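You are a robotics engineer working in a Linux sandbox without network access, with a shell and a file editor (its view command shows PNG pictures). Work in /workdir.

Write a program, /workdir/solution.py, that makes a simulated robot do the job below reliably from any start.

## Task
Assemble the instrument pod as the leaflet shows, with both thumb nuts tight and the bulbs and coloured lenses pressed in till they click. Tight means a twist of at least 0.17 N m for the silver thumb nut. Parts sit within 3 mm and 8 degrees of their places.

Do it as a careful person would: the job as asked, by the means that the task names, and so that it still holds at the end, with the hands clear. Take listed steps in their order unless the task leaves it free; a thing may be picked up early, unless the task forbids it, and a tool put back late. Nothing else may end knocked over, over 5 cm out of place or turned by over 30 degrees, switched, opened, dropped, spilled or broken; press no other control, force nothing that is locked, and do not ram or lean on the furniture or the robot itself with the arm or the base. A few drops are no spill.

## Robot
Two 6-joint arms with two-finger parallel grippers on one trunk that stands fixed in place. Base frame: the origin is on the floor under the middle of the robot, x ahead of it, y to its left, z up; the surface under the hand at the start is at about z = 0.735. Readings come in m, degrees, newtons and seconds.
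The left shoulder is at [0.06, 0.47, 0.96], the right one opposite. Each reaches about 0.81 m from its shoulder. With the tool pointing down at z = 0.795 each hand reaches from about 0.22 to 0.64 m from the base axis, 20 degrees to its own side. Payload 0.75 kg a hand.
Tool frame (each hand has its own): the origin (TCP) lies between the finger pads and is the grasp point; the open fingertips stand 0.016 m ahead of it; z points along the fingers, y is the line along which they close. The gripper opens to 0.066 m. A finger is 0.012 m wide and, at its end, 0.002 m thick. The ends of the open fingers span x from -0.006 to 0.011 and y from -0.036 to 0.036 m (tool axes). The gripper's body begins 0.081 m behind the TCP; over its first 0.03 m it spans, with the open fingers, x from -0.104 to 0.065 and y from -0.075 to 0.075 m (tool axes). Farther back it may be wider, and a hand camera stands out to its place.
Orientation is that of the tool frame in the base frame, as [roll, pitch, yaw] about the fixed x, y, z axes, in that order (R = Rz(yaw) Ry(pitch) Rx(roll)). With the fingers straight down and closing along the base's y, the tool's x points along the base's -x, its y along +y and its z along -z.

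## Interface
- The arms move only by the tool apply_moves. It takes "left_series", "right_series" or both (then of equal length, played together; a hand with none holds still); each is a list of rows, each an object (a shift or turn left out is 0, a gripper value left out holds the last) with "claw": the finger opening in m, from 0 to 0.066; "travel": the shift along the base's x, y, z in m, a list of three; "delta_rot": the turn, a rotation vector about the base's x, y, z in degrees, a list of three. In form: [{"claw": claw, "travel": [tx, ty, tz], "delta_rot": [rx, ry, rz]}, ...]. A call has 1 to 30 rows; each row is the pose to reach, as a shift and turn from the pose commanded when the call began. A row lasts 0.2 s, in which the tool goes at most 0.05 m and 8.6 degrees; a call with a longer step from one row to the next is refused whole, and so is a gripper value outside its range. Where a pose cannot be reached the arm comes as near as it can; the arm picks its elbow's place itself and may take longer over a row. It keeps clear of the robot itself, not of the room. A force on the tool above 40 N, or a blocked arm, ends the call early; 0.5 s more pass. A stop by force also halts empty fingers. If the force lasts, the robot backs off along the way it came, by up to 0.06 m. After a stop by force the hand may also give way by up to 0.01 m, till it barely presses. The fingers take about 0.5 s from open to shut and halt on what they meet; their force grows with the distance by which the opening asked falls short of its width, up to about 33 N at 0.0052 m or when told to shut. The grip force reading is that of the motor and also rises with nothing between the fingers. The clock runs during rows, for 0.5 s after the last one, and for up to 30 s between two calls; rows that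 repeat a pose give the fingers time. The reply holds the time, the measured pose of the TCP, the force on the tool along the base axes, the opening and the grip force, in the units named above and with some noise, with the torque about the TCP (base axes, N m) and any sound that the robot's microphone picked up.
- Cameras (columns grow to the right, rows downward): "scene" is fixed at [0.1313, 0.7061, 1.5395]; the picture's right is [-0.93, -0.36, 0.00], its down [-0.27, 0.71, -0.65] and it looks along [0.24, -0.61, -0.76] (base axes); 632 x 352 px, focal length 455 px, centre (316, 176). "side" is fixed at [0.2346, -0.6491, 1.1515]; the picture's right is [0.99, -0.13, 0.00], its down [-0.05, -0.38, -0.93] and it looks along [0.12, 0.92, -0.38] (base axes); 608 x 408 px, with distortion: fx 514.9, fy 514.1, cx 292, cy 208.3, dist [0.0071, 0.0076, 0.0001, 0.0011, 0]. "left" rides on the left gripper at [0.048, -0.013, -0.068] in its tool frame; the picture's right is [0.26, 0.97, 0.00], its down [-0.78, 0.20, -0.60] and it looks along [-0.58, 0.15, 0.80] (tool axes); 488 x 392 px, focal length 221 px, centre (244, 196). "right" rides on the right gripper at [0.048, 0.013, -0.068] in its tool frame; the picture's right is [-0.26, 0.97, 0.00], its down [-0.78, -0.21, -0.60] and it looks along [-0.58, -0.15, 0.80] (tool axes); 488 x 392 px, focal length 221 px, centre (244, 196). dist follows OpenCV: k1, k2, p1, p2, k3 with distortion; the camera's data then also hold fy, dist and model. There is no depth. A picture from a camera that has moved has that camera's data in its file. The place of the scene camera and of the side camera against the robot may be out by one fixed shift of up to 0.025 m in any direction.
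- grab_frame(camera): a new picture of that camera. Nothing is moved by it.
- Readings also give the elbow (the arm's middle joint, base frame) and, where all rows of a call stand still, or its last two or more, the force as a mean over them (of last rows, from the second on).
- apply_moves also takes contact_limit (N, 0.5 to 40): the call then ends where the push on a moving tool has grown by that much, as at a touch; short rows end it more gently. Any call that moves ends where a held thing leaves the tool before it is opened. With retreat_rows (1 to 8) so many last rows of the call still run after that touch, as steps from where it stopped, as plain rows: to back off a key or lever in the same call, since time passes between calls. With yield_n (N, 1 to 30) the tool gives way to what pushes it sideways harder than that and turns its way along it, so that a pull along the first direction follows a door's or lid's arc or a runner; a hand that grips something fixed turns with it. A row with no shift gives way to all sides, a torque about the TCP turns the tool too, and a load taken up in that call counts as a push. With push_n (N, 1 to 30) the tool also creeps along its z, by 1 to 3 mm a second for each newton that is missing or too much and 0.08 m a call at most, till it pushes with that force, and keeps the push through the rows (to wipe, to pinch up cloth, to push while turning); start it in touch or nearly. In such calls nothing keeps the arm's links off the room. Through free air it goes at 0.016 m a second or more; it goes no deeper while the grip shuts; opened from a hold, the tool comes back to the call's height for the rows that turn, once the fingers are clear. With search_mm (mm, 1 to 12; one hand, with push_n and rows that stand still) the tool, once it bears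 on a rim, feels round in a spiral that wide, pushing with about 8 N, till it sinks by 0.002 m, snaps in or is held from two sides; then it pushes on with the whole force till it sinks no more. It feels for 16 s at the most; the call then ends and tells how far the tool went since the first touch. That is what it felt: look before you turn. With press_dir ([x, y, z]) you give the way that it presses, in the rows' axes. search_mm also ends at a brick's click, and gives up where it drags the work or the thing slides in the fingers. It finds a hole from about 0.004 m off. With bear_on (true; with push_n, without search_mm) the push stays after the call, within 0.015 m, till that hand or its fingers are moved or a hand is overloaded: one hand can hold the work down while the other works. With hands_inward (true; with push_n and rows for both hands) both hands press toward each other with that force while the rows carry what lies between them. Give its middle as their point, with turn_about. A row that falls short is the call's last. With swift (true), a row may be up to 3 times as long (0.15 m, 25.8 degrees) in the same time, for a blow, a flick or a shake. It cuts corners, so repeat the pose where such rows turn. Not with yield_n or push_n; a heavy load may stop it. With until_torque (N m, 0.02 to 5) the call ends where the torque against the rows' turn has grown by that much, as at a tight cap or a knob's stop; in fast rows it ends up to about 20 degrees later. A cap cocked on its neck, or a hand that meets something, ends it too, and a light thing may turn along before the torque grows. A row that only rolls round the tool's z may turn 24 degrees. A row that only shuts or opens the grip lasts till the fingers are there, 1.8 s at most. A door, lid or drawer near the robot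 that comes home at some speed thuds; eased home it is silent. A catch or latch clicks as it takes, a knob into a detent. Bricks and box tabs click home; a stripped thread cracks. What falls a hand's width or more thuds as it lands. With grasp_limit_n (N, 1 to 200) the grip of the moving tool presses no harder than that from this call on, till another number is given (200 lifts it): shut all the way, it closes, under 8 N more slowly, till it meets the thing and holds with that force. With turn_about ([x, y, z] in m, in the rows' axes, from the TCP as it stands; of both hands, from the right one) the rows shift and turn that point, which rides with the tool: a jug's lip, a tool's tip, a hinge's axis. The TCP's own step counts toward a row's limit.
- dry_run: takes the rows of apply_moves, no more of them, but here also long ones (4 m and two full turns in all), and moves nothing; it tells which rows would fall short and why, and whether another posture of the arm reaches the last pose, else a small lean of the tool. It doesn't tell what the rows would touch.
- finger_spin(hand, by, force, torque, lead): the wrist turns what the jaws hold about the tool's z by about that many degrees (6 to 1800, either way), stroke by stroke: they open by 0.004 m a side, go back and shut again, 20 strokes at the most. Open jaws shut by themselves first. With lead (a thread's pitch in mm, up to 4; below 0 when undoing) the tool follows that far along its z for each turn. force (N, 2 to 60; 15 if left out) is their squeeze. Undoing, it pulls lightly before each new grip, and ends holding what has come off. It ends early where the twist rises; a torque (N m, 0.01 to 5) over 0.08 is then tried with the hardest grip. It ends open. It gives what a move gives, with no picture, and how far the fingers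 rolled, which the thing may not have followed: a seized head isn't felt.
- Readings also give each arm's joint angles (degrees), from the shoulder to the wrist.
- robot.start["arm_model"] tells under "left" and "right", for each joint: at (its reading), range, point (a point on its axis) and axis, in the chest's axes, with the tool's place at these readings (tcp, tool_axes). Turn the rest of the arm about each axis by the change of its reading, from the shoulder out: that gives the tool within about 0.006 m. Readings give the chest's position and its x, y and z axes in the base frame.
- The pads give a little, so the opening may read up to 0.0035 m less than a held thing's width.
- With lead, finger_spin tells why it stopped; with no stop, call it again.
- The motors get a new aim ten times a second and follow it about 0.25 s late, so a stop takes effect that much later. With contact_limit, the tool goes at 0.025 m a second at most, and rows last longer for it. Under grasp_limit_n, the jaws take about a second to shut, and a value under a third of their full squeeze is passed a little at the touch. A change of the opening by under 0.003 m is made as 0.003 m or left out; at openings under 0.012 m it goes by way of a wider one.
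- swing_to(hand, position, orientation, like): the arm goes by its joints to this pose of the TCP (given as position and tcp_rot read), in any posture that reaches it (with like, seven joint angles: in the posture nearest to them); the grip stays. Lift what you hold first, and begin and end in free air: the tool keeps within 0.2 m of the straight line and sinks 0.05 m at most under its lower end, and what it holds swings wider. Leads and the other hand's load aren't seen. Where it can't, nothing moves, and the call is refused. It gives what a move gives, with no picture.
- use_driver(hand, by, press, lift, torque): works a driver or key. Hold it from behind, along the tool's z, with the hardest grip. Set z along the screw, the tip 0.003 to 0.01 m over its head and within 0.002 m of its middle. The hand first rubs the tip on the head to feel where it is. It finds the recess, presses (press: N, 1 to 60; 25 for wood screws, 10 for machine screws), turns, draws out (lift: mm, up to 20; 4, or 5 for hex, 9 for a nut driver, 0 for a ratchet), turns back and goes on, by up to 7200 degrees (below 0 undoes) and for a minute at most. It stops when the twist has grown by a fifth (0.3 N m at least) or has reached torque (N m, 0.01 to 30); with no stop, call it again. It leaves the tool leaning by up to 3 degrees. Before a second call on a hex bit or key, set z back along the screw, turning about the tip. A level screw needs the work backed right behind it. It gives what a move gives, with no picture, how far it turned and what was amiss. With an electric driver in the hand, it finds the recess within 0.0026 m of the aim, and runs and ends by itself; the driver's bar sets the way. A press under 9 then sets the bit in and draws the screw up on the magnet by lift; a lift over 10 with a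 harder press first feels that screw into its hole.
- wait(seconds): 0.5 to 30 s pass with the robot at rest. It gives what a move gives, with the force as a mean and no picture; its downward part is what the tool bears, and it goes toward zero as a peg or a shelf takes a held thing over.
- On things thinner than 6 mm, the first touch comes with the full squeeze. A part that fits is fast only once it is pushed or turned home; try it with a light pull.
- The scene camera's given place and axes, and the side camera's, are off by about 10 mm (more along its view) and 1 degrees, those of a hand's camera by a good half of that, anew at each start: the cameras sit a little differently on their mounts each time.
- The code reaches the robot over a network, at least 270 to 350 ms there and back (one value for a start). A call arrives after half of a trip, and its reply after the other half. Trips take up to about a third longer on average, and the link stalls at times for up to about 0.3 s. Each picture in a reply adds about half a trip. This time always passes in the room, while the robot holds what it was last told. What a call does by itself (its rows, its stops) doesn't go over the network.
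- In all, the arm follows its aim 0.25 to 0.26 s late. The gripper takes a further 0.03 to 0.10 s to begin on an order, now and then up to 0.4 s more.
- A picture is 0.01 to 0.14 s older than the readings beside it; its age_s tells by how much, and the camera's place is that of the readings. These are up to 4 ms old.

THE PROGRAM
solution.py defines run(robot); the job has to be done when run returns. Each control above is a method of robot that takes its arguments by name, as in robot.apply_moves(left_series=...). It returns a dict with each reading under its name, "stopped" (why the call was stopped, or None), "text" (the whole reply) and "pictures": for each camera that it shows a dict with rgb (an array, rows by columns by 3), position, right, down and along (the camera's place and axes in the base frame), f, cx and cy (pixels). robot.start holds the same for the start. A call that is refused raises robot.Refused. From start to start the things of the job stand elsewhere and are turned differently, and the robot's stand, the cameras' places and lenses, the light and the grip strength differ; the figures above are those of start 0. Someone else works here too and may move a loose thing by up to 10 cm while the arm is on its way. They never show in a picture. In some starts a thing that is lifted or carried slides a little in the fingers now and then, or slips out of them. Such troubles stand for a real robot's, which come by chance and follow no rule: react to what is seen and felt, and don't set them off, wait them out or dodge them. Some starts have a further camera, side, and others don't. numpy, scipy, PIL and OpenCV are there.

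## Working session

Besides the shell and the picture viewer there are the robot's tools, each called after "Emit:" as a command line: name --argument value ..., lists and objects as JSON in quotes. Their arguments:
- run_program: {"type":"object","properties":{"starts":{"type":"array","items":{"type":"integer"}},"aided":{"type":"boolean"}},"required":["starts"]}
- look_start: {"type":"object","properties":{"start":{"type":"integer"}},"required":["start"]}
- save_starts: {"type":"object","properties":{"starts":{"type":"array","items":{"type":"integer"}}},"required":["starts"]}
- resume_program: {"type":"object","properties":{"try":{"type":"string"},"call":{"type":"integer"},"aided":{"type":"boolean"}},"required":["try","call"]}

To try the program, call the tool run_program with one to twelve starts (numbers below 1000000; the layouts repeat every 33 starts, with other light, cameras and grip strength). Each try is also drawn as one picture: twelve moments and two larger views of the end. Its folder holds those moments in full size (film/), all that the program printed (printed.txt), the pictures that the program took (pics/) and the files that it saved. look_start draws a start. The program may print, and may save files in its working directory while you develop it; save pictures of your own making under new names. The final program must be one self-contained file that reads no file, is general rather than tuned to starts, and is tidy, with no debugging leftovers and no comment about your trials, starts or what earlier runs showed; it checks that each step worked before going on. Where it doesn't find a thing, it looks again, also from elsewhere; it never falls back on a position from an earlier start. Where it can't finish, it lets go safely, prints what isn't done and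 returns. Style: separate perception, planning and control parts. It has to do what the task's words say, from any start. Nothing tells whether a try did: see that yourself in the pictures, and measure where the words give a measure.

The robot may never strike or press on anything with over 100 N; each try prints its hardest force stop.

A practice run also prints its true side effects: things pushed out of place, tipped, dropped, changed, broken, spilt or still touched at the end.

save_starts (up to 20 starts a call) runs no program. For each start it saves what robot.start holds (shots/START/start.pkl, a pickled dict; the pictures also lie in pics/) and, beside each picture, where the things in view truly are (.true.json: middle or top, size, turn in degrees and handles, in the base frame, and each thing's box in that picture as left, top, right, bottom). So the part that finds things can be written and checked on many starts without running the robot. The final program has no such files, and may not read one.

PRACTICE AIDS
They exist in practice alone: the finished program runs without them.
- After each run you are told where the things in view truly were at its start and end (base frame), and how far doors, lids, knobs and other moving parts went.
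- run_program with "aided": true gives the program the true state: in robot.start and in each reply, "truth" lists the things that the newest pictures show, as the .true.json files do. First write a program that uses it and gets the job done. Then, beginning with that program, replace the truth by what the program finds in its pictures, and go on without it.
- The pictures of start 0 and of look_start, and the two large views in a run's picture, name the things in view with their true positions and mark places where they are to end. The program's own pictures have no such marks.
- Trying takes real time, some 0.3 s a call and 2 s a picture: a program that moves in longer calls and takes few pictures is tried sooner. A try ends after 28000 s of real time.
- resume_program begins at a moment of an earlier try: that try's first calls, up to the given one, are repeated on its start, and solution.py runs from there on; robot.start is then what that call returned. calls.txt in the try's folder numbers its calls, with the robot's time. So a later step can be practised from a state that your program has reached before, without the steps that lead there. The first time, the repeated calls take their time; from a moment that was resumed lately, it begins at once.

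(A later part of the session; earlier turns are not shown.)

```bash
cd /workdir && cat src/g_control.py
```

```text
# ======================================================================================
# Control: the arms
# ======================================================================================

class Link:
    """The robot, its latest readings, and whether a part was heard to snap in and not to pop out again."""

    def __init__(self, robot):
        self.robot, self.reply = robot, robot.start
        self.clicked = False

    def call(self, control, **arguments):
        try:
            self.reply = getattr(self.robot, control)(**arguments)
        except self.robot.Refused as refusal:
            raise Refused(f"{control} was refused: {refusal}") from None
        for sound in re.findall(r"\b(snap|pop)\b", " ".join(re.findall(r"heard:.*", self.reply["text"]))):
            self.clicked = sound == "snap"
        return self.reply


def camera_pose(picture):
    U, _, V = np.linalg.svd(np.array([picture["right"], picture["down"], picture["along"]]).T)
    T = shift(picture["position"])
    T[:3, :3] = U @ V
    return T


def sag(hand, q):
    """How far the arm's weight draws each joint from its command."""
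    L = weight_levers(hand, q)
    return np.array([0, 1.63 * L[0] + 1.76 * L[1], 2.0 * L[2], 3.5 * L[3], 1.95 * L[4], 0]) * DEG


def slack(hand, q):
    """How far a joint's command has to lead before the joint overcomes its friction."""
    return np.array([0.28, 0.1 + 1.365 * abs(weight_levers(hand, q)[1]), 0.42, 0.12, 0.11, 0.26]) * DEG


STIFFNESS = np.array([95, 240, 240, 50, 88, 20])
NO_LOAD = np.zeros((0, 3))


@dataclass
class Grasp:
    """How a held part was taken: the tool's pose, the opening before, its width and its pose in the tool frame."""
    tool: np.ndarray
    opening: float
    width: float
    pose: np.ndarray


class Arm:
    """One arm, moved in true world poses: makes up for its calibration errors, sag and friction."""
    ROW_SHIFT, ROW_TURN, ROWS = 0.047, 8.5 * DEG, 30

    def __init__(self, link, hand):
        self.link, self.hand = link, hand
        start = read_pose(link.reply, hand)
        self.calibration = Calibration(hand, inv(start) @ camera_pose(link.reply["pictures"][hand]), USUAL_BASE)
        self.white_balance = np.ones(3)
        self.aim = None
        self.held = None
        self.grasp = None
        self.parked = False

    @property
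    def q(self):
        return read_joints(self.link.reply, self.hand)

    @property
    def pose(self):
        return self.calibration.tool(self.q)

    @property
    def bend(self):
        return 1 if self.calibration.wrist_bend(self.q) >= 0 else -1

    @property
    def opening(self):
        return self.link.reply[self.hand + "_gripper_width"]

    @property
    def load(self):
        """The corners of the held part in the tool frame."""
        return carry(self.held.pose, self.held.kind.corners) if self.held else NO_LOAD

    def grips(self, width):
        return -5 * MM < self.opening - width < 2.5 * MM

    def holds(self):
        return self.held is not None and self.grips(self.grasp.width)

    def look(self):
        picture = self.link.robot.grab_frame(camera=self.hand)["pictures"][self.hand]
        view = View((picture["rgb"] * self.white_balance).astype(np.float32), picture["f"],
                    np.array([picture["cx"], picture["cy"]]) - 0.5, self.calibration.mount())
        view.hidden = hidden_by_hand(view, self.opening, self.held)
        view.pose = self.pose @ view.pose
        return view

    def holding(self, q, push=0.0):
        """The command that holds the joints at q while the fingertips bear their load and push down."""
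        force = ((HANDLING[self.held.kind].weight if self.held else 0) - push) * Z
        true = q + self.calibration.offsets(q, self.calibration.x)
        tips = carry(forward(self.hand, true), FINGERTIPS - 2 * MM * Z)
        return q - sag(self.hand, q) + force @ jacobian(self.hand, true, tips)[:3] / STIFFNESS

    def jump(self, command):
        """Sends one joint command, which also makes the commanded pose known."""
        T, like = forward(self.hand, command), np.zeros(7)
        like[READ_INDEX] = command * READ_SIGN[self.hand] / DEG
        self.link.call("swing_to", hand=self.hand, position=T[:3, 3].tolist(), like=like.tolist(),
                       orientation=Rotation.from_matrix(T[:3, :3]).as_euler("xyz", degrees=True).tolist())
        self.aim = None if self.link.reply["stopped"] else T
        if self.aim is None:
            raise Failed(f"the {self.hand} arm was stopped on its way: {self.link.reply['stopped']}")

    def command(self, commands, **options):
        """Sends joint commands as rows, with further rows wherever a step would be too long."""
        if self.aim is None:
            self.jump(self.holding(self.q))
        poses = [self.aim]
        for T in forward(self.hand, np.array(commands)):
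            step, last = gap(poses[-1], T), poses[-1]
            n = int(max(np.linalg.norm(step[:3]) / self.ROW_SHIFT, np.linalg.norm(step[3:]) / self.ROW_TURN)) + 1
            poses += [blend(last, T, (k + 1) / n) for k in range(n)]
        for batch in np.array_split(np.array(poses[1:]), (len(poses) - 2) // self.ROWS + 1):
            steps = [gap(self.aim, T) for T in batch]
            rows = [{"travel": s[:3].tolist(), "delta_rot": (s[3:] / DEG).tolist()} for s in steps]
            reply = self.link.call("apply_moves", **{self.hand + "_series": rows}, **options)
            self.aim = None if reply["stopped"] or "out of reach" in reply["text"] else batch[-1]
            if self.aim is None:
                return False
        return True

    def follow(self, path, push=0.0, **options):
        """Leads the joints along a path of readings, ahead of their friction, and lets them rest at its end."""
        path = np.vstack([self.q, path])
        heading = np.zeros(6)
        commands = []
        for before, q in zip(path, path[1:]):
            heading = np.where(abs(q - before) > 0.004 * DEG, np.sign(q - before), heading)
            commands.append(self.holding(q, push) + heading * slack(self.hand, q))
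        return self.command([*commands, commands[-1], self.holding(path[-1], push)], **options)

    def line(self, goal, step=0.012):
        """Moves the tool along a straight line, with a slow end."""
        start = self.pose
        way = gap(start, goal)
        rows = int(max(np.linalg.norm(way[:3]) / step, np.linalg.norm(way[3:]) / (5 * DEG))) + 1
        share = np.r_[np.linspace(0, 1 - 0.25 / rows, rows + 1)[1:], 1]
        path = self.calibration.joints(np.array([blend(start, goal, t) for t in share]), self.bend)
        if np.isnan(path).any():
            raise Failed(f"the {self.hand} arm cannot reach that far")
        if not self.follow(path):
            raise Failed(f"the {self.hand} arm fell short: {self.link.reply['stopped'] or 'out of reach'}")

    def glide(self, q):
        """Goes straight in joint space by rows."""
        if not self.follow(np.linspace(self.q, q, 4 + int(abs(q - self.q).max() / (4 * DEG)))[1:]):
            raise Failed(f"the {self.hand} arm was stopped on its way")

    def swing(self, *stops):
        """Goes through free air, straight in joint space from stop to stop.

        With a load the robot refuses some swings, and all that take the wrist through straight; rows do those.
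        """
        self.parked = False
        for stop in stops:
            start = self.q
            if self.held and start[4] * stop[4] < 0:
                self.glide(stop)
                continue
            for q in np.linspace(start, stop, 2 + int(abs(stop - start).max() / (100 * DEG)))[1:]:
                try:
                    self.jump(self.holding(q) + np.sign(stop - start) * slack(self.hand, q))
                except Refused:
                    self.glide(q)

    def other_arm(self):
        other = next(hand for hand in SIDE if hand != self.hand)
        return arm_balls(other, read_joints(self.link.reply, other))

    def route(self, q):
        return route(self.calibration, self.q, q, self.opening, self.load, self.other_arm())

    def travel(self, q):
        stops = self.route(q)
        if stops is None:
            raise Failed(f"the {self.hand} arm has no free way")
        self.swing(*stops)

    def hover(self, pose):
        """Travels to the safe height over a pose, in the posture that suits that pose."""
        q, cost = postures(self.calibration, pose[None], APPROACH)
        bend = 1 if self.calibration.wrist_bend(q[0]) >= 0 else -1
        q = self.calibration.joints(overhead(pose, self.opening, self.load), bend)
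        if np.isnan(q).any():
            raise Failed(f"the {self.hand} arm cannot reach that far")
        self.travel(q)

    def rise(self):
        """Lifts the hand straight up to the safe height."""
        if lowest(self.pose, self.opening, self.load) < SAFE_HEIGHT - 3 * MM:
            self.line(shift(3 * MM * Z) @ overhead(self.pose, self.opening, self.load))

    def park(self):
        if not self.parked:
            self.travel(inverse(self.hand, tool_pose([0.3, 0.44 * SIDE[self.hand], 1.05], 0, 0)))
            self.parked = True

    def look_at(self, target, distance, yaw=0, tilt=0):
        """A picture of a place from about the given direction (degrees), or None if the arm can't get there."""
        for q in viewpoints(self.calibration, self.q, np.asarray(target, float), distance, yaw * DEG, tilt * DEG,
                            self.opening, self.load):
            stops = self.route(q)
            if stops:
                self.swing(*stops)
                return self.look()
        return None

    def settle(self, goal, within, step=0.004, tries=3):
        """Goes to a pose, and corrects while the tool is farther off than within along the world's axes."""
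        for _ in range(tries):
            self.line(goal, step)
            if np.all(abs(gap(goal, self.pose)[:3]) < within):
                break

    def push(self, pose, start, end):
        """Holds the tool to a pose while its downward push goes from one force to another."""
        q = self.calibration.joints(pose, self.bend)
        forces = np.linspace(start, end, 2 + int(abs(end - start) / 2.5))[1:]
        return self.command([self.holding(q, force) for force in (*forces, end)])

    def ease(self, force, rest):
        """Takes a push down to a lighter one."""
        for less in (force / 2.5, rest):
            if rest <= less < force:
                self.push(self.pose, force, less)
                force = less

    def sweep(self, poses, push=0.0, **options):
        """Moves the tool through poses. Says whether it got to the last one."""
        path = self.calibration.joints(poses, self.bend)
        if np.isnan(path).any():
            raise Failed(f"the {self.hand} arm cannot reach that far")
        return self.follow(path, push, **options)

    def grip(self, opening):
        self.link.call("apply_moves", **{self.hand + "_series": [{"claw": float(opening)}]})
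```

```bash
cd /workdir && cat src/f_planning.py
```

```text
# ======================================================================================
# Planning: room for the hand
# ======================================================================================

HAND_BODY = [box_corners((-28, 34), (-76, 76), (-112, -70)), box_corners((20, 66), (-28, 28), (-92, -60)),
             box_corners((-106, -20), (-24, 24), (-152, -98)), box_corners((-36, 36), (-36, 36), (-235, -110))]
BODY_FACES = [faces(corners) for corners in HAND_BODY]
FINGER_FACES = faces(FINGER_HULL * MM)
HAND_BALLS = np.array([(3, 35, 10, 8), (3, -35, 10, 8), (3, 42, -30, 24), (3, -42, -30, 24), (3, 45, -90, 34),
                       (3, -45, -90, 34), (45, 0, -78, 36), (-78, 0, -125, 34), (0, 0, -140, 40), (0, 0, -190, 40)]) * MM
STAND_EDGE = np.array([0.17, 0.833])
STAND_NORMALS = turn(2, np.linspace(0, 90, 6) * DEG)[:, :2, 0].T
ARM_GAP = 0.02


def wall(outline, bottom, top):
    """Points (m) on an upright wall that follows an outline (mm)."""
    return np.vstack([np.c_[outline[0], np.full(len(outline[0]), z)] for z in np.arange(top, bottom, -9.0)]) * MM


def lattice(x, y, z, step):
    return np.array(list(itertools.product(*(np.arange(a, b + 1, step) for a, b in (x, y, z))))) * MM


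def fixed_obstacles():
    """The racks, the board's edge, and the room taken by the leaflet and the things at the table's ends."""
    leaflet = lattice((0, 0), (-330, 330), (20, 280), 22)
    leaflet[:, 0] = 0.215 + 0.5 * leaflet[:, 2]
    racks = [wall(rounded_box(x, y, *RACK_HALF, 1, 3), 2, 10) for x, y, _ in RACKS]
    return np.vstack([*racks, wall(rounded_box(*BOARD, 1, 3), -1, 0), leaflet,
                      lattice((60, 330), (440, 530), (40, 130), 30), lattice((200, 350), (-510, -420), (20, 110), 30)])


FIXED_OBSTACLES = fixed_obstacles()


def clearance(poses, opening, obstacles):
    """Least distance of the fingers and of the hand's body from the obstacles or the floor, for each pose."""
    poses = np.asarray(poses).reshape(-1, 4, 4)
    result = np.zeros((2, len(poses)))
    middles = poses[:, :3, 3] - 0.1 * poses[:, :3, 2]
    near = np.all((obstacles > middles.min(0) - 0.17) & (obstacles < middles.max(0) + 0.17), 1)
    points = np.c_[obstacles[near], np.ones(near.sum())].astype(np.float32).T
    for k, T in enumerate(poses):
        local = inv(T).astype(np.float32) @ points
        local = local[:, (abs(local[0] + 0.02) < 0.11) & (abs(local[1]) < 0.1) & (abs(local[2] + 0.1) < 0.14)]
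        body = min((F @ local).max(0).min(initial=1) for F in BODY_FACES)
        local[1] = abs(local[1]) - opening / 2
        fingers = (FINGER_FACES @ local).max(0).min(initial=1)
        for row, (room, corners) in enumerate(((fingers, finger_corners(opening)), (body, HAND_BODY))):
            corners = carry(T, np.vstack(corners))
            result[row, k] = min(room, (corners[:, 2] - floor_height(corners)).min())
    return result


def arm_balls(hand, q):
    """The middles of balls round the hand and the forearm, in the robot's frame."""
    frames = joint_frames(hand, q)
    elbow, wrist, tool = frames[2][..., None, :3, 3], frames[3][..., None, :3, 3], frames[-1]
    return np.concatenate([placed(tool, HAND_BALLS[:, :3]), wrist + (elbow - wrist) * np.linspace(0.2, 1, 5)[:, None]], -2)


def arms_apart(balls, others):
    """For each posture of one arm, its least distance from the other arm in any of its postures."""
    radii = np.r_[HAND_BALLS[:, 3], [0.05] * 5]
    distances = cdist(balls.reshape(-1, 3), others.reshape(-1, 3)) - np.resize(radii, others.size // 3)
    return (distances.min(1).reshape(balls.shape[:-1]) - radii).min(-1)


def body_room(hand, q):
    """Distance of the hand from the robot's stand and from the arm's own base, beyond what the robot demands."""
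    tool = forward(hand, q)
    stand = np.min([((placed(tool, corners)[..., ::2] - STAND_EDGE) @ STAND_NORMALS).min(-2).max(-1)
                    for corners in (*finger_corners(0.035), *HAND_BODY)], 0)
    around = placed(tool, HAND_BALLS[:, :3]) - shoulder(hand)
    around[..., 2] = np.maximum(around[..., 2] - 0.05, 0)
    return np.minimum(stand - 7 * MM, (np.linalg.norm(around, axis=-1) - 0.112 - HAND_BALLS[:, 3]).min(-1))


def strain(calibration, q):
    """How awkward postures are: near a limit, the straight elbow or wrist, or the robot. Inf if impossible."""
    margin = np.minimum(q - JOINT_LIMITS[:, 0], JOINT_LIMITS[:, 1] - q).min(-1)
    stretch, bend, room = q[..., 2], abs(calibration.wrist_bend(q)), np.zeros(margin.shape)
    possible = (margin > 4 * DEG) & (stretch > 22 * DEG) & (bend > 10 * DEG)
    room[possible] = body_room(calibration.hand, q[possible])
    cost = (ramp(margin, 25 * DEG, 4 * DEG) ** 2 + 3 * ramp(stretch, 55 * DEG, 22 * DEG) ** 2
            + 3 * ramp(bend, 35 * DEG, 10 * DEG) ** 2 + 2 * ramp(room, 0.025, 0) ** 2)
    return np.where(room > 0, cost, np.inf)


def postures(calibration, poses, lift=0.0):
    """For each pose the easier of the arm's two postures, and its strain there and on a lift from there."""
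    options = []
    for bend in (1, -1):
        q = [calibration.joints(shift(h * Z) @ poses, bend) for h in sorted({0.0, lift})]
        steady = abs(q[-1] - q[0]).max(-1) < 45 * DEG
        cost = np.max([strain(calibration, p) for p in q], 0) + 0.3 * ramp(abs(q[0][..., 3]), 60 * DEG, 170 * DEG)
        options.append((q[0], np.where(steady, cost, np.inf)))
    (q_a, cost_a), (q_b, cost_b) = options
    return np.where((cost_a <= cost_b)[..., None], q_a, q_b), np.minimum(cost_a, cost_b)


def heading_to(calibration, point):
    d = point - calibration.shoulder()
    return np.arctan2(d[1], d[0])


def viewpoints(calibration, start, target, distance, yaw, tilt, opening, load):
    """Postures, the best first, in which the camera sees the target clear of the fingers.

    The yaw is counted from the arm's own heading to the target.
    """
    yaws, tilts = (a.ravel() * DEG for a in np.meshgrid(np.arange(-40, 41, 10), np.arange(-30, 31, 5)))
    spot = carry(calibration.mount(), distance * unit(np.array([0, -0.36, 1])))
    poses = tool_pose(target, heading_to(calibration, target) + yaw + yaws, tilt + tilts) @ shift(-spot)
    poses = shift(np.maximum(SAFE_HEIGHT - lowest(poses, opening, load), 0)[:, None] * Z) @ poses
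    q, cost = postures(calibration, poses)
    cost = 0.3 * cost + (yaws / (25 * DEG)) ** 2 + (tilts / (15 * DEG)) ** 2 + 0.2 * np.nan_to_num(abs(q - start).max(1))
    order = np.argsort(cost)[:25]
    return q[order[np.isfinite(cost[order])]]


def lowest(poses, opening, load):
    """Height of the lowest point of the hand and its load (corners in the tool frame)."""
    corners = np.vstack([*finger_corners(opening), *HAND_BODY, load])
    return (poses[..., 2, :3] @ corners.T).min(-1) + poses[..., 2, 3]


def overhead(pose, opening, load):
    """The pose straight above the given one at which the hand and its load pass over everything."""
    return shift(max(SAFE_HEIGHT - lowest(pose, opening, load), 0) * Z) @ pose


def with_crossings(stops):
    """Adds two stops wherever the wrist passes through straight, between which only the wrist bends."""
    result = stops[:1]
    for a, b in zip(stops, stops[1:]):
        if a[4] * b[4] < 0:
            middle = a + (b - a) * a[4] / (a[4] - b[4])
            result += [middle + np.sign(q[4]) * 4 * DEG * np.eye(6)[4] for q in (a, b)]
        result.append(b)
    return result


def route(calibration, start, goal, opening, load, other_arm):
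    """Joint waypoints between which the hand and its load stay in free air; None if there are none."""
    floor = min(SAFE_HEIGHT, *lowest(calibration.tool(np.array([start, goal])), opening, load)) - 4 * MM
    for retreat in (0, 0.15, 0.3, 0.6, 1):
        ends = [q + retreat * (TUCKED - q) * (0, 1, 1, 0, 0, 0) for q in (start, goal)]
        stops = [start, *ends, goal] if retreat else [start, goal]
        stops = with_crossings(stops) if len(load) else stops
        path = np.vstack([np.linspace(a, b, 2 + int(abs(b - a).max() / (6 * DEG))) for a, b in zip(stops, stops[1:])])
        poses, room = calibration.tool(path), body_room(calibration.hand, path)
        apart = arms_apart(arm_balls(calibration.hand, path), other_arm)
        if (lowest(poses, opening, load).min() >= floor and room.min() >= min(room[0], 0)
                and apart.min() >= min(apart[0], ARM_GAP) and clearance(poses, opening, TALL_OBSTACLES).min() > 0.012):
            return stops[1:]
    return None


# ======================================================================================
# Planning: which hand takes a part how, and where it is set down on the way if need be
# ======================================================================================

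FINGERTIPS = np.array([3.6, 0, 15.6]) * MM
SAFE_HEIGHT = 0.068
TUCKED = np.array([0, -15, 110, 0, 0, 0]) * DEG
TALL_OBSTACLES = FIXED_OBSTACLES[FIXED_OBSTACLES[:, 2] > 0.015]
SPINS = turn(2, np.arange(0, 360, 15) * DEG)
APPROACH = 0.07
STOP_COST = 1.5
NUT_WIDTH = 24.5 * MM


@dataclass(eq=False)
class Grip:
    """A way to hold a part: the tool's pose in its frame, its width there, and the costs of taking and fitting it so.

    The open hand comes down at the approach pose; if that is askew, the part lines up as the fingers shut.
    """
    tool: np.ndarray
    approach: np.ndarray
    width: float
    taking: float
    fitting: float = np.inf


@dataclass
class Handling:
    """The grips for a kind of part, makeshift ones for tight spots, how it can rest on a level top, and its weight."""
    grips: list
    makeshifts: list
    rests: list
    weight: float


def grip_at(point, bite, azimuth=0, pitch=0, aside=0):
    """The tool's pose in a part's frame when the fingertips reach past a point by the bite (mm, degrees)."""
    return tool_pose(np.array(point) * MM, azimuth * DEG, pitch * DEG) @ shift(np.array([aside, 0, bite]) * MM - FINGERTIPS)


def fitting_grips(point, bite, width, azimuths, pitches):
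    """At the seat the camera should look down on the part, which it does at a negative pitch."""
    return [Grip(*[grip_at(point, bite, azimuth, pitch)] * 2, width, 0,
                 0.3 * ((pitch + 15) / 45) ** 2 + 2 * ramp(pitch, 0, 30) if abs(pitch) <= 55 else np.inf)
            for azimuth in azimuths for pitch in pitches]


def makeshifts_across(heights, bites, width, pitches, skews=(0,)):
    """Grips across a part's axis; the shallower and the more askew, the less sure."""
    grips = []
    for z, bite, pitch, skew in itertools.product(heights, bites, pitches, skews):
        tool = grip_at((0, 0, z), bite, 0, pitch)
        grips.append(Grip(tool, shift(z * MM * Z) @ turn(0, skew * DEG) @ shift(-z * MM * Z) @ tool, width,
                          0.6 + 0.3 * (bites[0] - bite) + abs(skew) / 30))
    return grips


def makeshifts_along(kind, bites):
    """Grips from end to end."""
    return [Grip(*[shift(kind.middle) @ turn(0, np.pi / 2) @ grip_at(0 * Z, bite, azimuth, 0, aside)] * 2, kind.height,
                 0.8 + 0.3 * (bites[0] - bite) + abs(aside) / 6)
            for azimuth in (0, 180) for bite in bites for aside in (0, 3, -3)]


def peg_handling(kind):
    head, stem = 2 * kind.radius, 2 * kind.solids[0].corners[:, 1].max()
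    pitches = np.r_[-142.5:-44:7.5, 45:143:7.5]
    return Handling(fitting_grips((0, 0, 14.5), 2, head, [0], np.arange(-150, 151, 7.5)),
                    makeshifts_across((10, 16), (2, 0.5), head, pitches, (0, 20, -20, 40, -40))
                    + makeshifts_across((1.5,), (2, 0.5), stem, pitches[abs(pitches) >= 90])
                    + makeshifts_along(kind, (2.5, 1)), [kind.lying], 0.05)


def gauge_handling(kind, bite, weight):
    width, azimuths = 2 * kind.radius, np.arange(0, 360, 15)
    return Handling(fitting_grips((0, 0, 26), bite, width, azimuths, np.arange(-45, 46, 15)), [], [np.eye(4)], weight)


HANDLING = {
    **{kind: peg_handling(kind) for kind in (BULB, *LENSES.values())},
    GAUGES[0]: gauge_handling(GAUGES[0], 7, 1.0),
    GAUGES[1]: gauge_handling(GAUGES[1], 11, 0.5),
    NUT: Handling(fitting_grips((0, 0, 8), 3.5, NUT_WIDTH, [0], np.arange(-135, 136, 7.5)),
                  makeshifts_across((9, 11.5), (3, 1.5), NUT_WIDTH, np.arange(-135, 136, 3.75))
                  + makeshifts_across((4.5,), (3, 1.5), NUT_WIDTH, np.r_[-135:-89:7.5, 90:136:7.5])
                  + makeshifts_along(NUT, (-2, -5)), [np.eye(4), NUT.lying], 0.3),
    FASCIA: Handling(fitting_grips((*BAR[:2], 25), 3, 2 * BAR[3] * MM, [0, 180], np.arange(-45, 46, 7.5)), [],
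                     [np.eye(4)], 1.0),
}


def pod_skin():
    studs = [wall(circle(x, y, r, 8), bottom, top) for x, y in STUDS for r, bottom, top in ((3, 30, 50), (6, 5, 30))]
    rings = [wall(circle(0, y, outer - 1, 50), 11, 11.7) for y, _, outer in GAUGE_RINGS]
    sockets = [wall(circle(x, y, 7, 14), 10, SOCKET_TOP) for x, y in SOCKETS]
    rim = [wall(rounded_box(0, 0, 43 - d, 112 - d, 27 - d, 3), bottom, POD_RIM) for d, bottom in ((0, 2), (3, 17))]
    return np.vstack([*studs, *rings, *sockets, *rim, lattice((-36, 36), (-100, 100), (3, 3), 6)])


POD_SKIN = pod_skin()


def obstacles_for(scene, part):
    """Points on everything but the given part."""
    return np.vstack([FIXED_OBSTACLES, carry(scene.pod, POD_SKIN),
                      *(carry(p.pose, p.kind.skin) for p in scene.parts if p is not part)])


def roomy_opening(tool, width, obstacles, graze):
    """The opening with which the hand best comes down to a pose and leaves it, and the cost of the tightness."""
    poses = shift(np.outer((0, 0.07, 0.15, 0.4, 1), APPROACH * Z)) @ tool
    best = (np.inf, None)
    for spare, cost in ((12 * MM, 0), (18 * MM, 0.2), (8 * MM, 0.3), (5 * MM, 1.2)):
        opening = min(width + spare, MAX_OPENING)
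        if cost < best[0]:
            fingers, body = clearance(poses, opening, obstacles).min(1)
            if fingers > -graze and body > 3 * MM - graze:
                best = min(best, (cost + 4 * ramp(fingers, 1.2 * MM, -1.2 * MM) + ramp(body, 10 * MM, 0), opening))
    return best


class Sites:
    """The costs of having each hand, with each grip, at some poses of a part. A round part is gripped at any spin.

    Where a part is to be taken from, the hand may also lean sideways and brush what is beside it.
    """

    def __init__(self, calibrations, kind, grips, poses, obstacles, taking=False):
        self.kind, self.grips, self.poses, self.obstacles, self.taking = kind, grips, poses, obstacles, taking
        self.ways = (SPINS[:1] if kind.keyed else SPINS) @ np.array([grip.approach if taking else grip.tool
                                                                     for grip in grips])[:, None]
        roll, rise = (np.einsum("pi,gsi->pgs", poses[:, 2, :3], self.ways[..., :3, axis]) for axis in (1, 2))
        usable = np.argwhere((abs(roll) < (0.6 if taking else 0.1)) & (-rise > np.cos(61 * DEG)))
        self.costs = np.full((len(calibrations), *roll.shape), np.inf, np.float32)
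        for batch in np.array_split(usable, 1 + len(usable) // 4000):
            pose, grip, spin = batch.T
            tools = poses[pose] @ self.ways[grip, spin]
            awkward = 0.8 * (1 + tools[:, 2, 2]) + 2 * abs(tools[:, 2, 1]) + [taking * grips[g].taking for g in grip]
            for cost, calibration in zip(self.costs, calibrations):
                cost[pose, grip, spin] = postures(calibration, tools, APPROACH)[1] + awkward
        self.best = self.costs.min(-1)
        self.openings = {}

    def confirm(self, hand, pose, grip):
        """Adds the cost of tightness to the best spin; says whether that had been done already."""
        spin = self.costs[hand, pose, grip].argmin()
        if (pose, grip, spin) in self.openings:
            return True
        obstacles = np.vstack([self.obstacles, carry(self.poses[pose], self.kind.skin)])
        cost, self.openings[pose, grip, spin] = roomy_opening(self.poses[pose] @ self.ways[grip, spin],
                                                              self.grips[grip].width, obstacles, self.taking * 1.2 * MM)
        self.costs[:, pose, grip, spin] += cost
        self.best[:, pose, grip] = self.costs[:, pose, grip].min(-1)
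        return False

    def best_grips(self, count):
        found = []
        while len(found) < count and np.isfinite(self.best).any():
            hand, pose, grip = np.unravel_index(self.best.argmin(), self.best.shape)
            if self.confirm(hand, pose, grip):
                found.append(self.grips[grip])
                self.best[..., grip] = np.inf
        return found

    def choice(self, hand, pose, grip):
        """The part's pose, spun to suit the grip, and the opening."""
        spin = self.costs[hand, pose, grip].argmin()
        return self.poses[pose] @ SPINS[spin], self.openings[pose, grip, spin]


def resting_places(kind, obstacles):
    """Poses in which a part can be set down in the open, and the costs of their crowding."""
    low = cKDTree(obstacles[obstacles[:, 2] > 0.5 * MM][:, :2])
    spots = lattice((-100, 140), (-260, 260), (0, 0), 20 if kind is FASCIA else 40)
    poses = np.array([level(p, yaw) @ rest for rest in HANDLING[kind].rests for p in spots
                      for yaw in np.arange(0, 360 if kind.keyed or rest[2, 2] < 0.5 else 1, 30) * DEG])
    points = placed(poses, kind.skin[::max(1, len(kind.skin) // 150)])
    room = low.query(points[..., :2], distance_upper_bound=0.05)[0].min(1)
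    return poses[room > 0.012], ramp(room[room > 0.012], 0.03, 0.012)


@dataclass
class Transfer:
    """One carry of a part: the hand by index, the grip, and the part's poses and the openings at both ends."""
    hand: int
    grip: Grip
    start: np.ndarray
    opening: float
    goal: np.ndarray
    release: float
    final: bool
    cost: float


def cheapest_chain(start, finish, bias, rests=None, crowding=0):
    """The first carry of the cheapest chain from the start to the finish, with up to two stops at the rests.

    Without a start, the part is held already.
    """
    grips = finish.grips
    while True:
        values, stops = [finish.best[:, 0] + [grip.fitting for grip in grips]], []
        for _ in range(2 if rests else 0):
            onward = (rests.best + values[-1][:, None] + [np.inf if grip.taking else 0 for grip in grips])
            onward = onward.transpose(1, 0, 2).reshape(len(rests.poses), -1)
            via = rests.best + (onward.min(1) + crowding + STOP_COST)[:, None]
            stops.append((via.argmin(1), onward.argmin(1)))
            values.append(via.min(1))
        total = (start.best[:, 0] if start else 0) + bias + np.array(values)
        if not np.isfinite(total.min()):
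            return None
        legs, hand, grip = np.unravel_index(total.argmin(), total.shape)
        chain, holder = [], (hand, grip)
        for place_for, holder_for in reversed(stops[:legs]):
            place = place_for[holder]
            chain.append((rests, holder[0], place, holder[1]))
            holder = divmod(holder_for[place], len(grips))
            chain.append((rests, holder[0], place, holder[1]))
        chain.append((finish, holder[0], 0, holder[1]))
        if (not start or start.confirm(hand, 0, grip)) and all([sites.confirm(*key) for sites, *key in chain]):
            first = start.choice(hand, 0, grip) if start else (None, None)
            return Transfer(hand, grips[grip], *first, *chain[0][0].choice(*chain[0][1:]), legs == 0, total.min())


def plan_transfer(calibrations, kind, pose, seat, obstacles, bias, held=None):
    """The first carry on a part's way to its seat. bias is a cost for each hand; held is the grip, if it is held."""
    def sites(grips, poses, taking=False):
        return Sites(calibrations, kind, grips, poses, obstacles, taking)

    def chain(grips, *rests):
        first = np.where([held in (None, grip) for grip in grips], np.array(bias)[:, None], np.inf)
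        return cheapest_chain(None if held else sites(grips, pose[None], True), sites(grips, seat[None]), first, *rests)

    handling = HANDLING[kind]
    transfer = chain(handling.grips)
    if transfer is None or transfer.cost > STOP_COST + 1:
        makeshifts = sites(handling.makeshifts, pose[None], True).best_grips(6) if handling.makeshifts and not held else []
        places, crowding = resting_places(kind, obstacles)
        transfer = chain(handling.grips + makeshifts, sites(handling.grips + makeshifts, places), crowding)
    if transfer is None:
        raise Failed(f"no way was found to bring the {kind.name} to its place")
    return transfer


# ======================================================================================
# Planning: pressing with shut fingers, and turning a nut while the other hand holds the pod down
# ======================================================================================

TURNING_OPENING = 0.036
BRACE_SPOTS = np.array([(x * side, y, COVER) for side in (1, -1) for x, y in (
    (22, 92), (30, 78), (35, 20), (30, -30), (31, -53), (28, -75), (22, -92))]) * MM


def plan_press(calibration, spots, spot_costs, other_arm, obstacles):
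    """The cost and the best pose in which shut fingers press down on one of some spots, clear of the other arm."""
    index, yaws, tilts = (a.ravel() for a in np.meshgrid(np.arange(len(spots)), np.arange(-90, 91, 15) * DEG,
                                                         np.arange(-45, 46, 7.5) * DEG))
    lower_edge = FINGERTIPS + np.clip(tilts / (15 * DEG), -1, 1)[:, None] * 4.5 * MM * X
    poses = tool_pose(spots[index], heading_to(calibration, spots[0]) + yaws, tilts) @ shift(-lower_edge)
    q, cost = postures(calibration, poses, 0.035)
    usable = np.flatnonzero(np.isfinite(cost + spot_costs[index]))
    if len(usable):
        apart = arms_apart(arm_balls(calibration.hand, q[usable]), other_arm)
        cost = (cost + spot_costs[index] + tilts ** 2 + 0.1 * yaws ** 2)[usable]
        cost += np.where(apart > ARM_GAP + 5 * MM, 3 * ramp(apart, 0.06, ARM_GAP) ** 2, np.inf)
        raised = obstacles[obstacles[:, 2] > spots[0, 2] + 2 * MM]
        for k in np.argsort(cost)[:min(60, np.isfinite(cost).sum())]:
            pose = poses[usable[k]]
            if clearance(pose, 0, raised)[0, 0] > 3 * MM and clearance(pose, 0, obstacles)[1, 0] > 8 * MM:
                return cost[k], pose
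    return np.inf, None


@dataclass
class Teamwork:
    """The hand that turns a nut, by index, its lean and half its stroke (degrees), and the other hand's pose."""
    hand: int
    lean: float
    half: float
    brace: np.ndarray = None

    def stroke(self, calibration, nut, count=28, span=None):
        """The tool's poses along a clockwise stroke about the nut's axis, or along its first degrees."""
        yaws = self.half - np.linspace(0, span or 2 * self.half, count)
        grip = grip_at((0, 0, 10), 3.5, 0, self.lean, FINGERTIPS[0] / MM * ramp(self.lean, 30, 0))
        return level(nut, heading_to(calibration, nut) + yaws * DEG) @ grip


def plan_teamwork(calibrations, pod, nut, obstacles):
    """The best way for the two hands to tighten the nut at a place. A hand that leans reaches farther."""
    options = []
    for hand, lean, half in itertools.product(range(2), (0, 15, 22, 30, 38, 45), (108, 80, 60, 45, 30)):
        team, worker = Teamwork(hand, lean, half), calibrations[hand]
        poses = team.stroke(worker, nut, 11)
        q = worker.joints(poses, 1)
        cost = max(strain(worker, q).max(), strain(worker, worker.joints(shift(0.03 * Z) @ poses[0], 1)))
        options.append((cost + lean / 15 + 60 / half, team, poses, q))
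    spots = carry(pod, BRACE_SPOTS)
    lever = np.linalg.norm(spots - nut, axis=1)
    for cost, team, poses, q in sorted(options, key=lambda option: option[0]):
        if np.isfinite(cost) and clearance(poses, TURNING_OPENING, obstacles)[1].min() > 6 * MM:
            helper, balls = calibrations[1 - team.hand], arm_balls(calibrations[team.hand].hand, q)
            spot_costs = np.where(lever > 0.06, 3 * ramp(lever, 0.17, 0.05), np.inf)
            team.brace = plan_press(helper, spots, spot_costs, balls, obstacles)[1]
            if team.brace is not None:
                return team
    raise Failed("the hands cannot both get to the pod")
```

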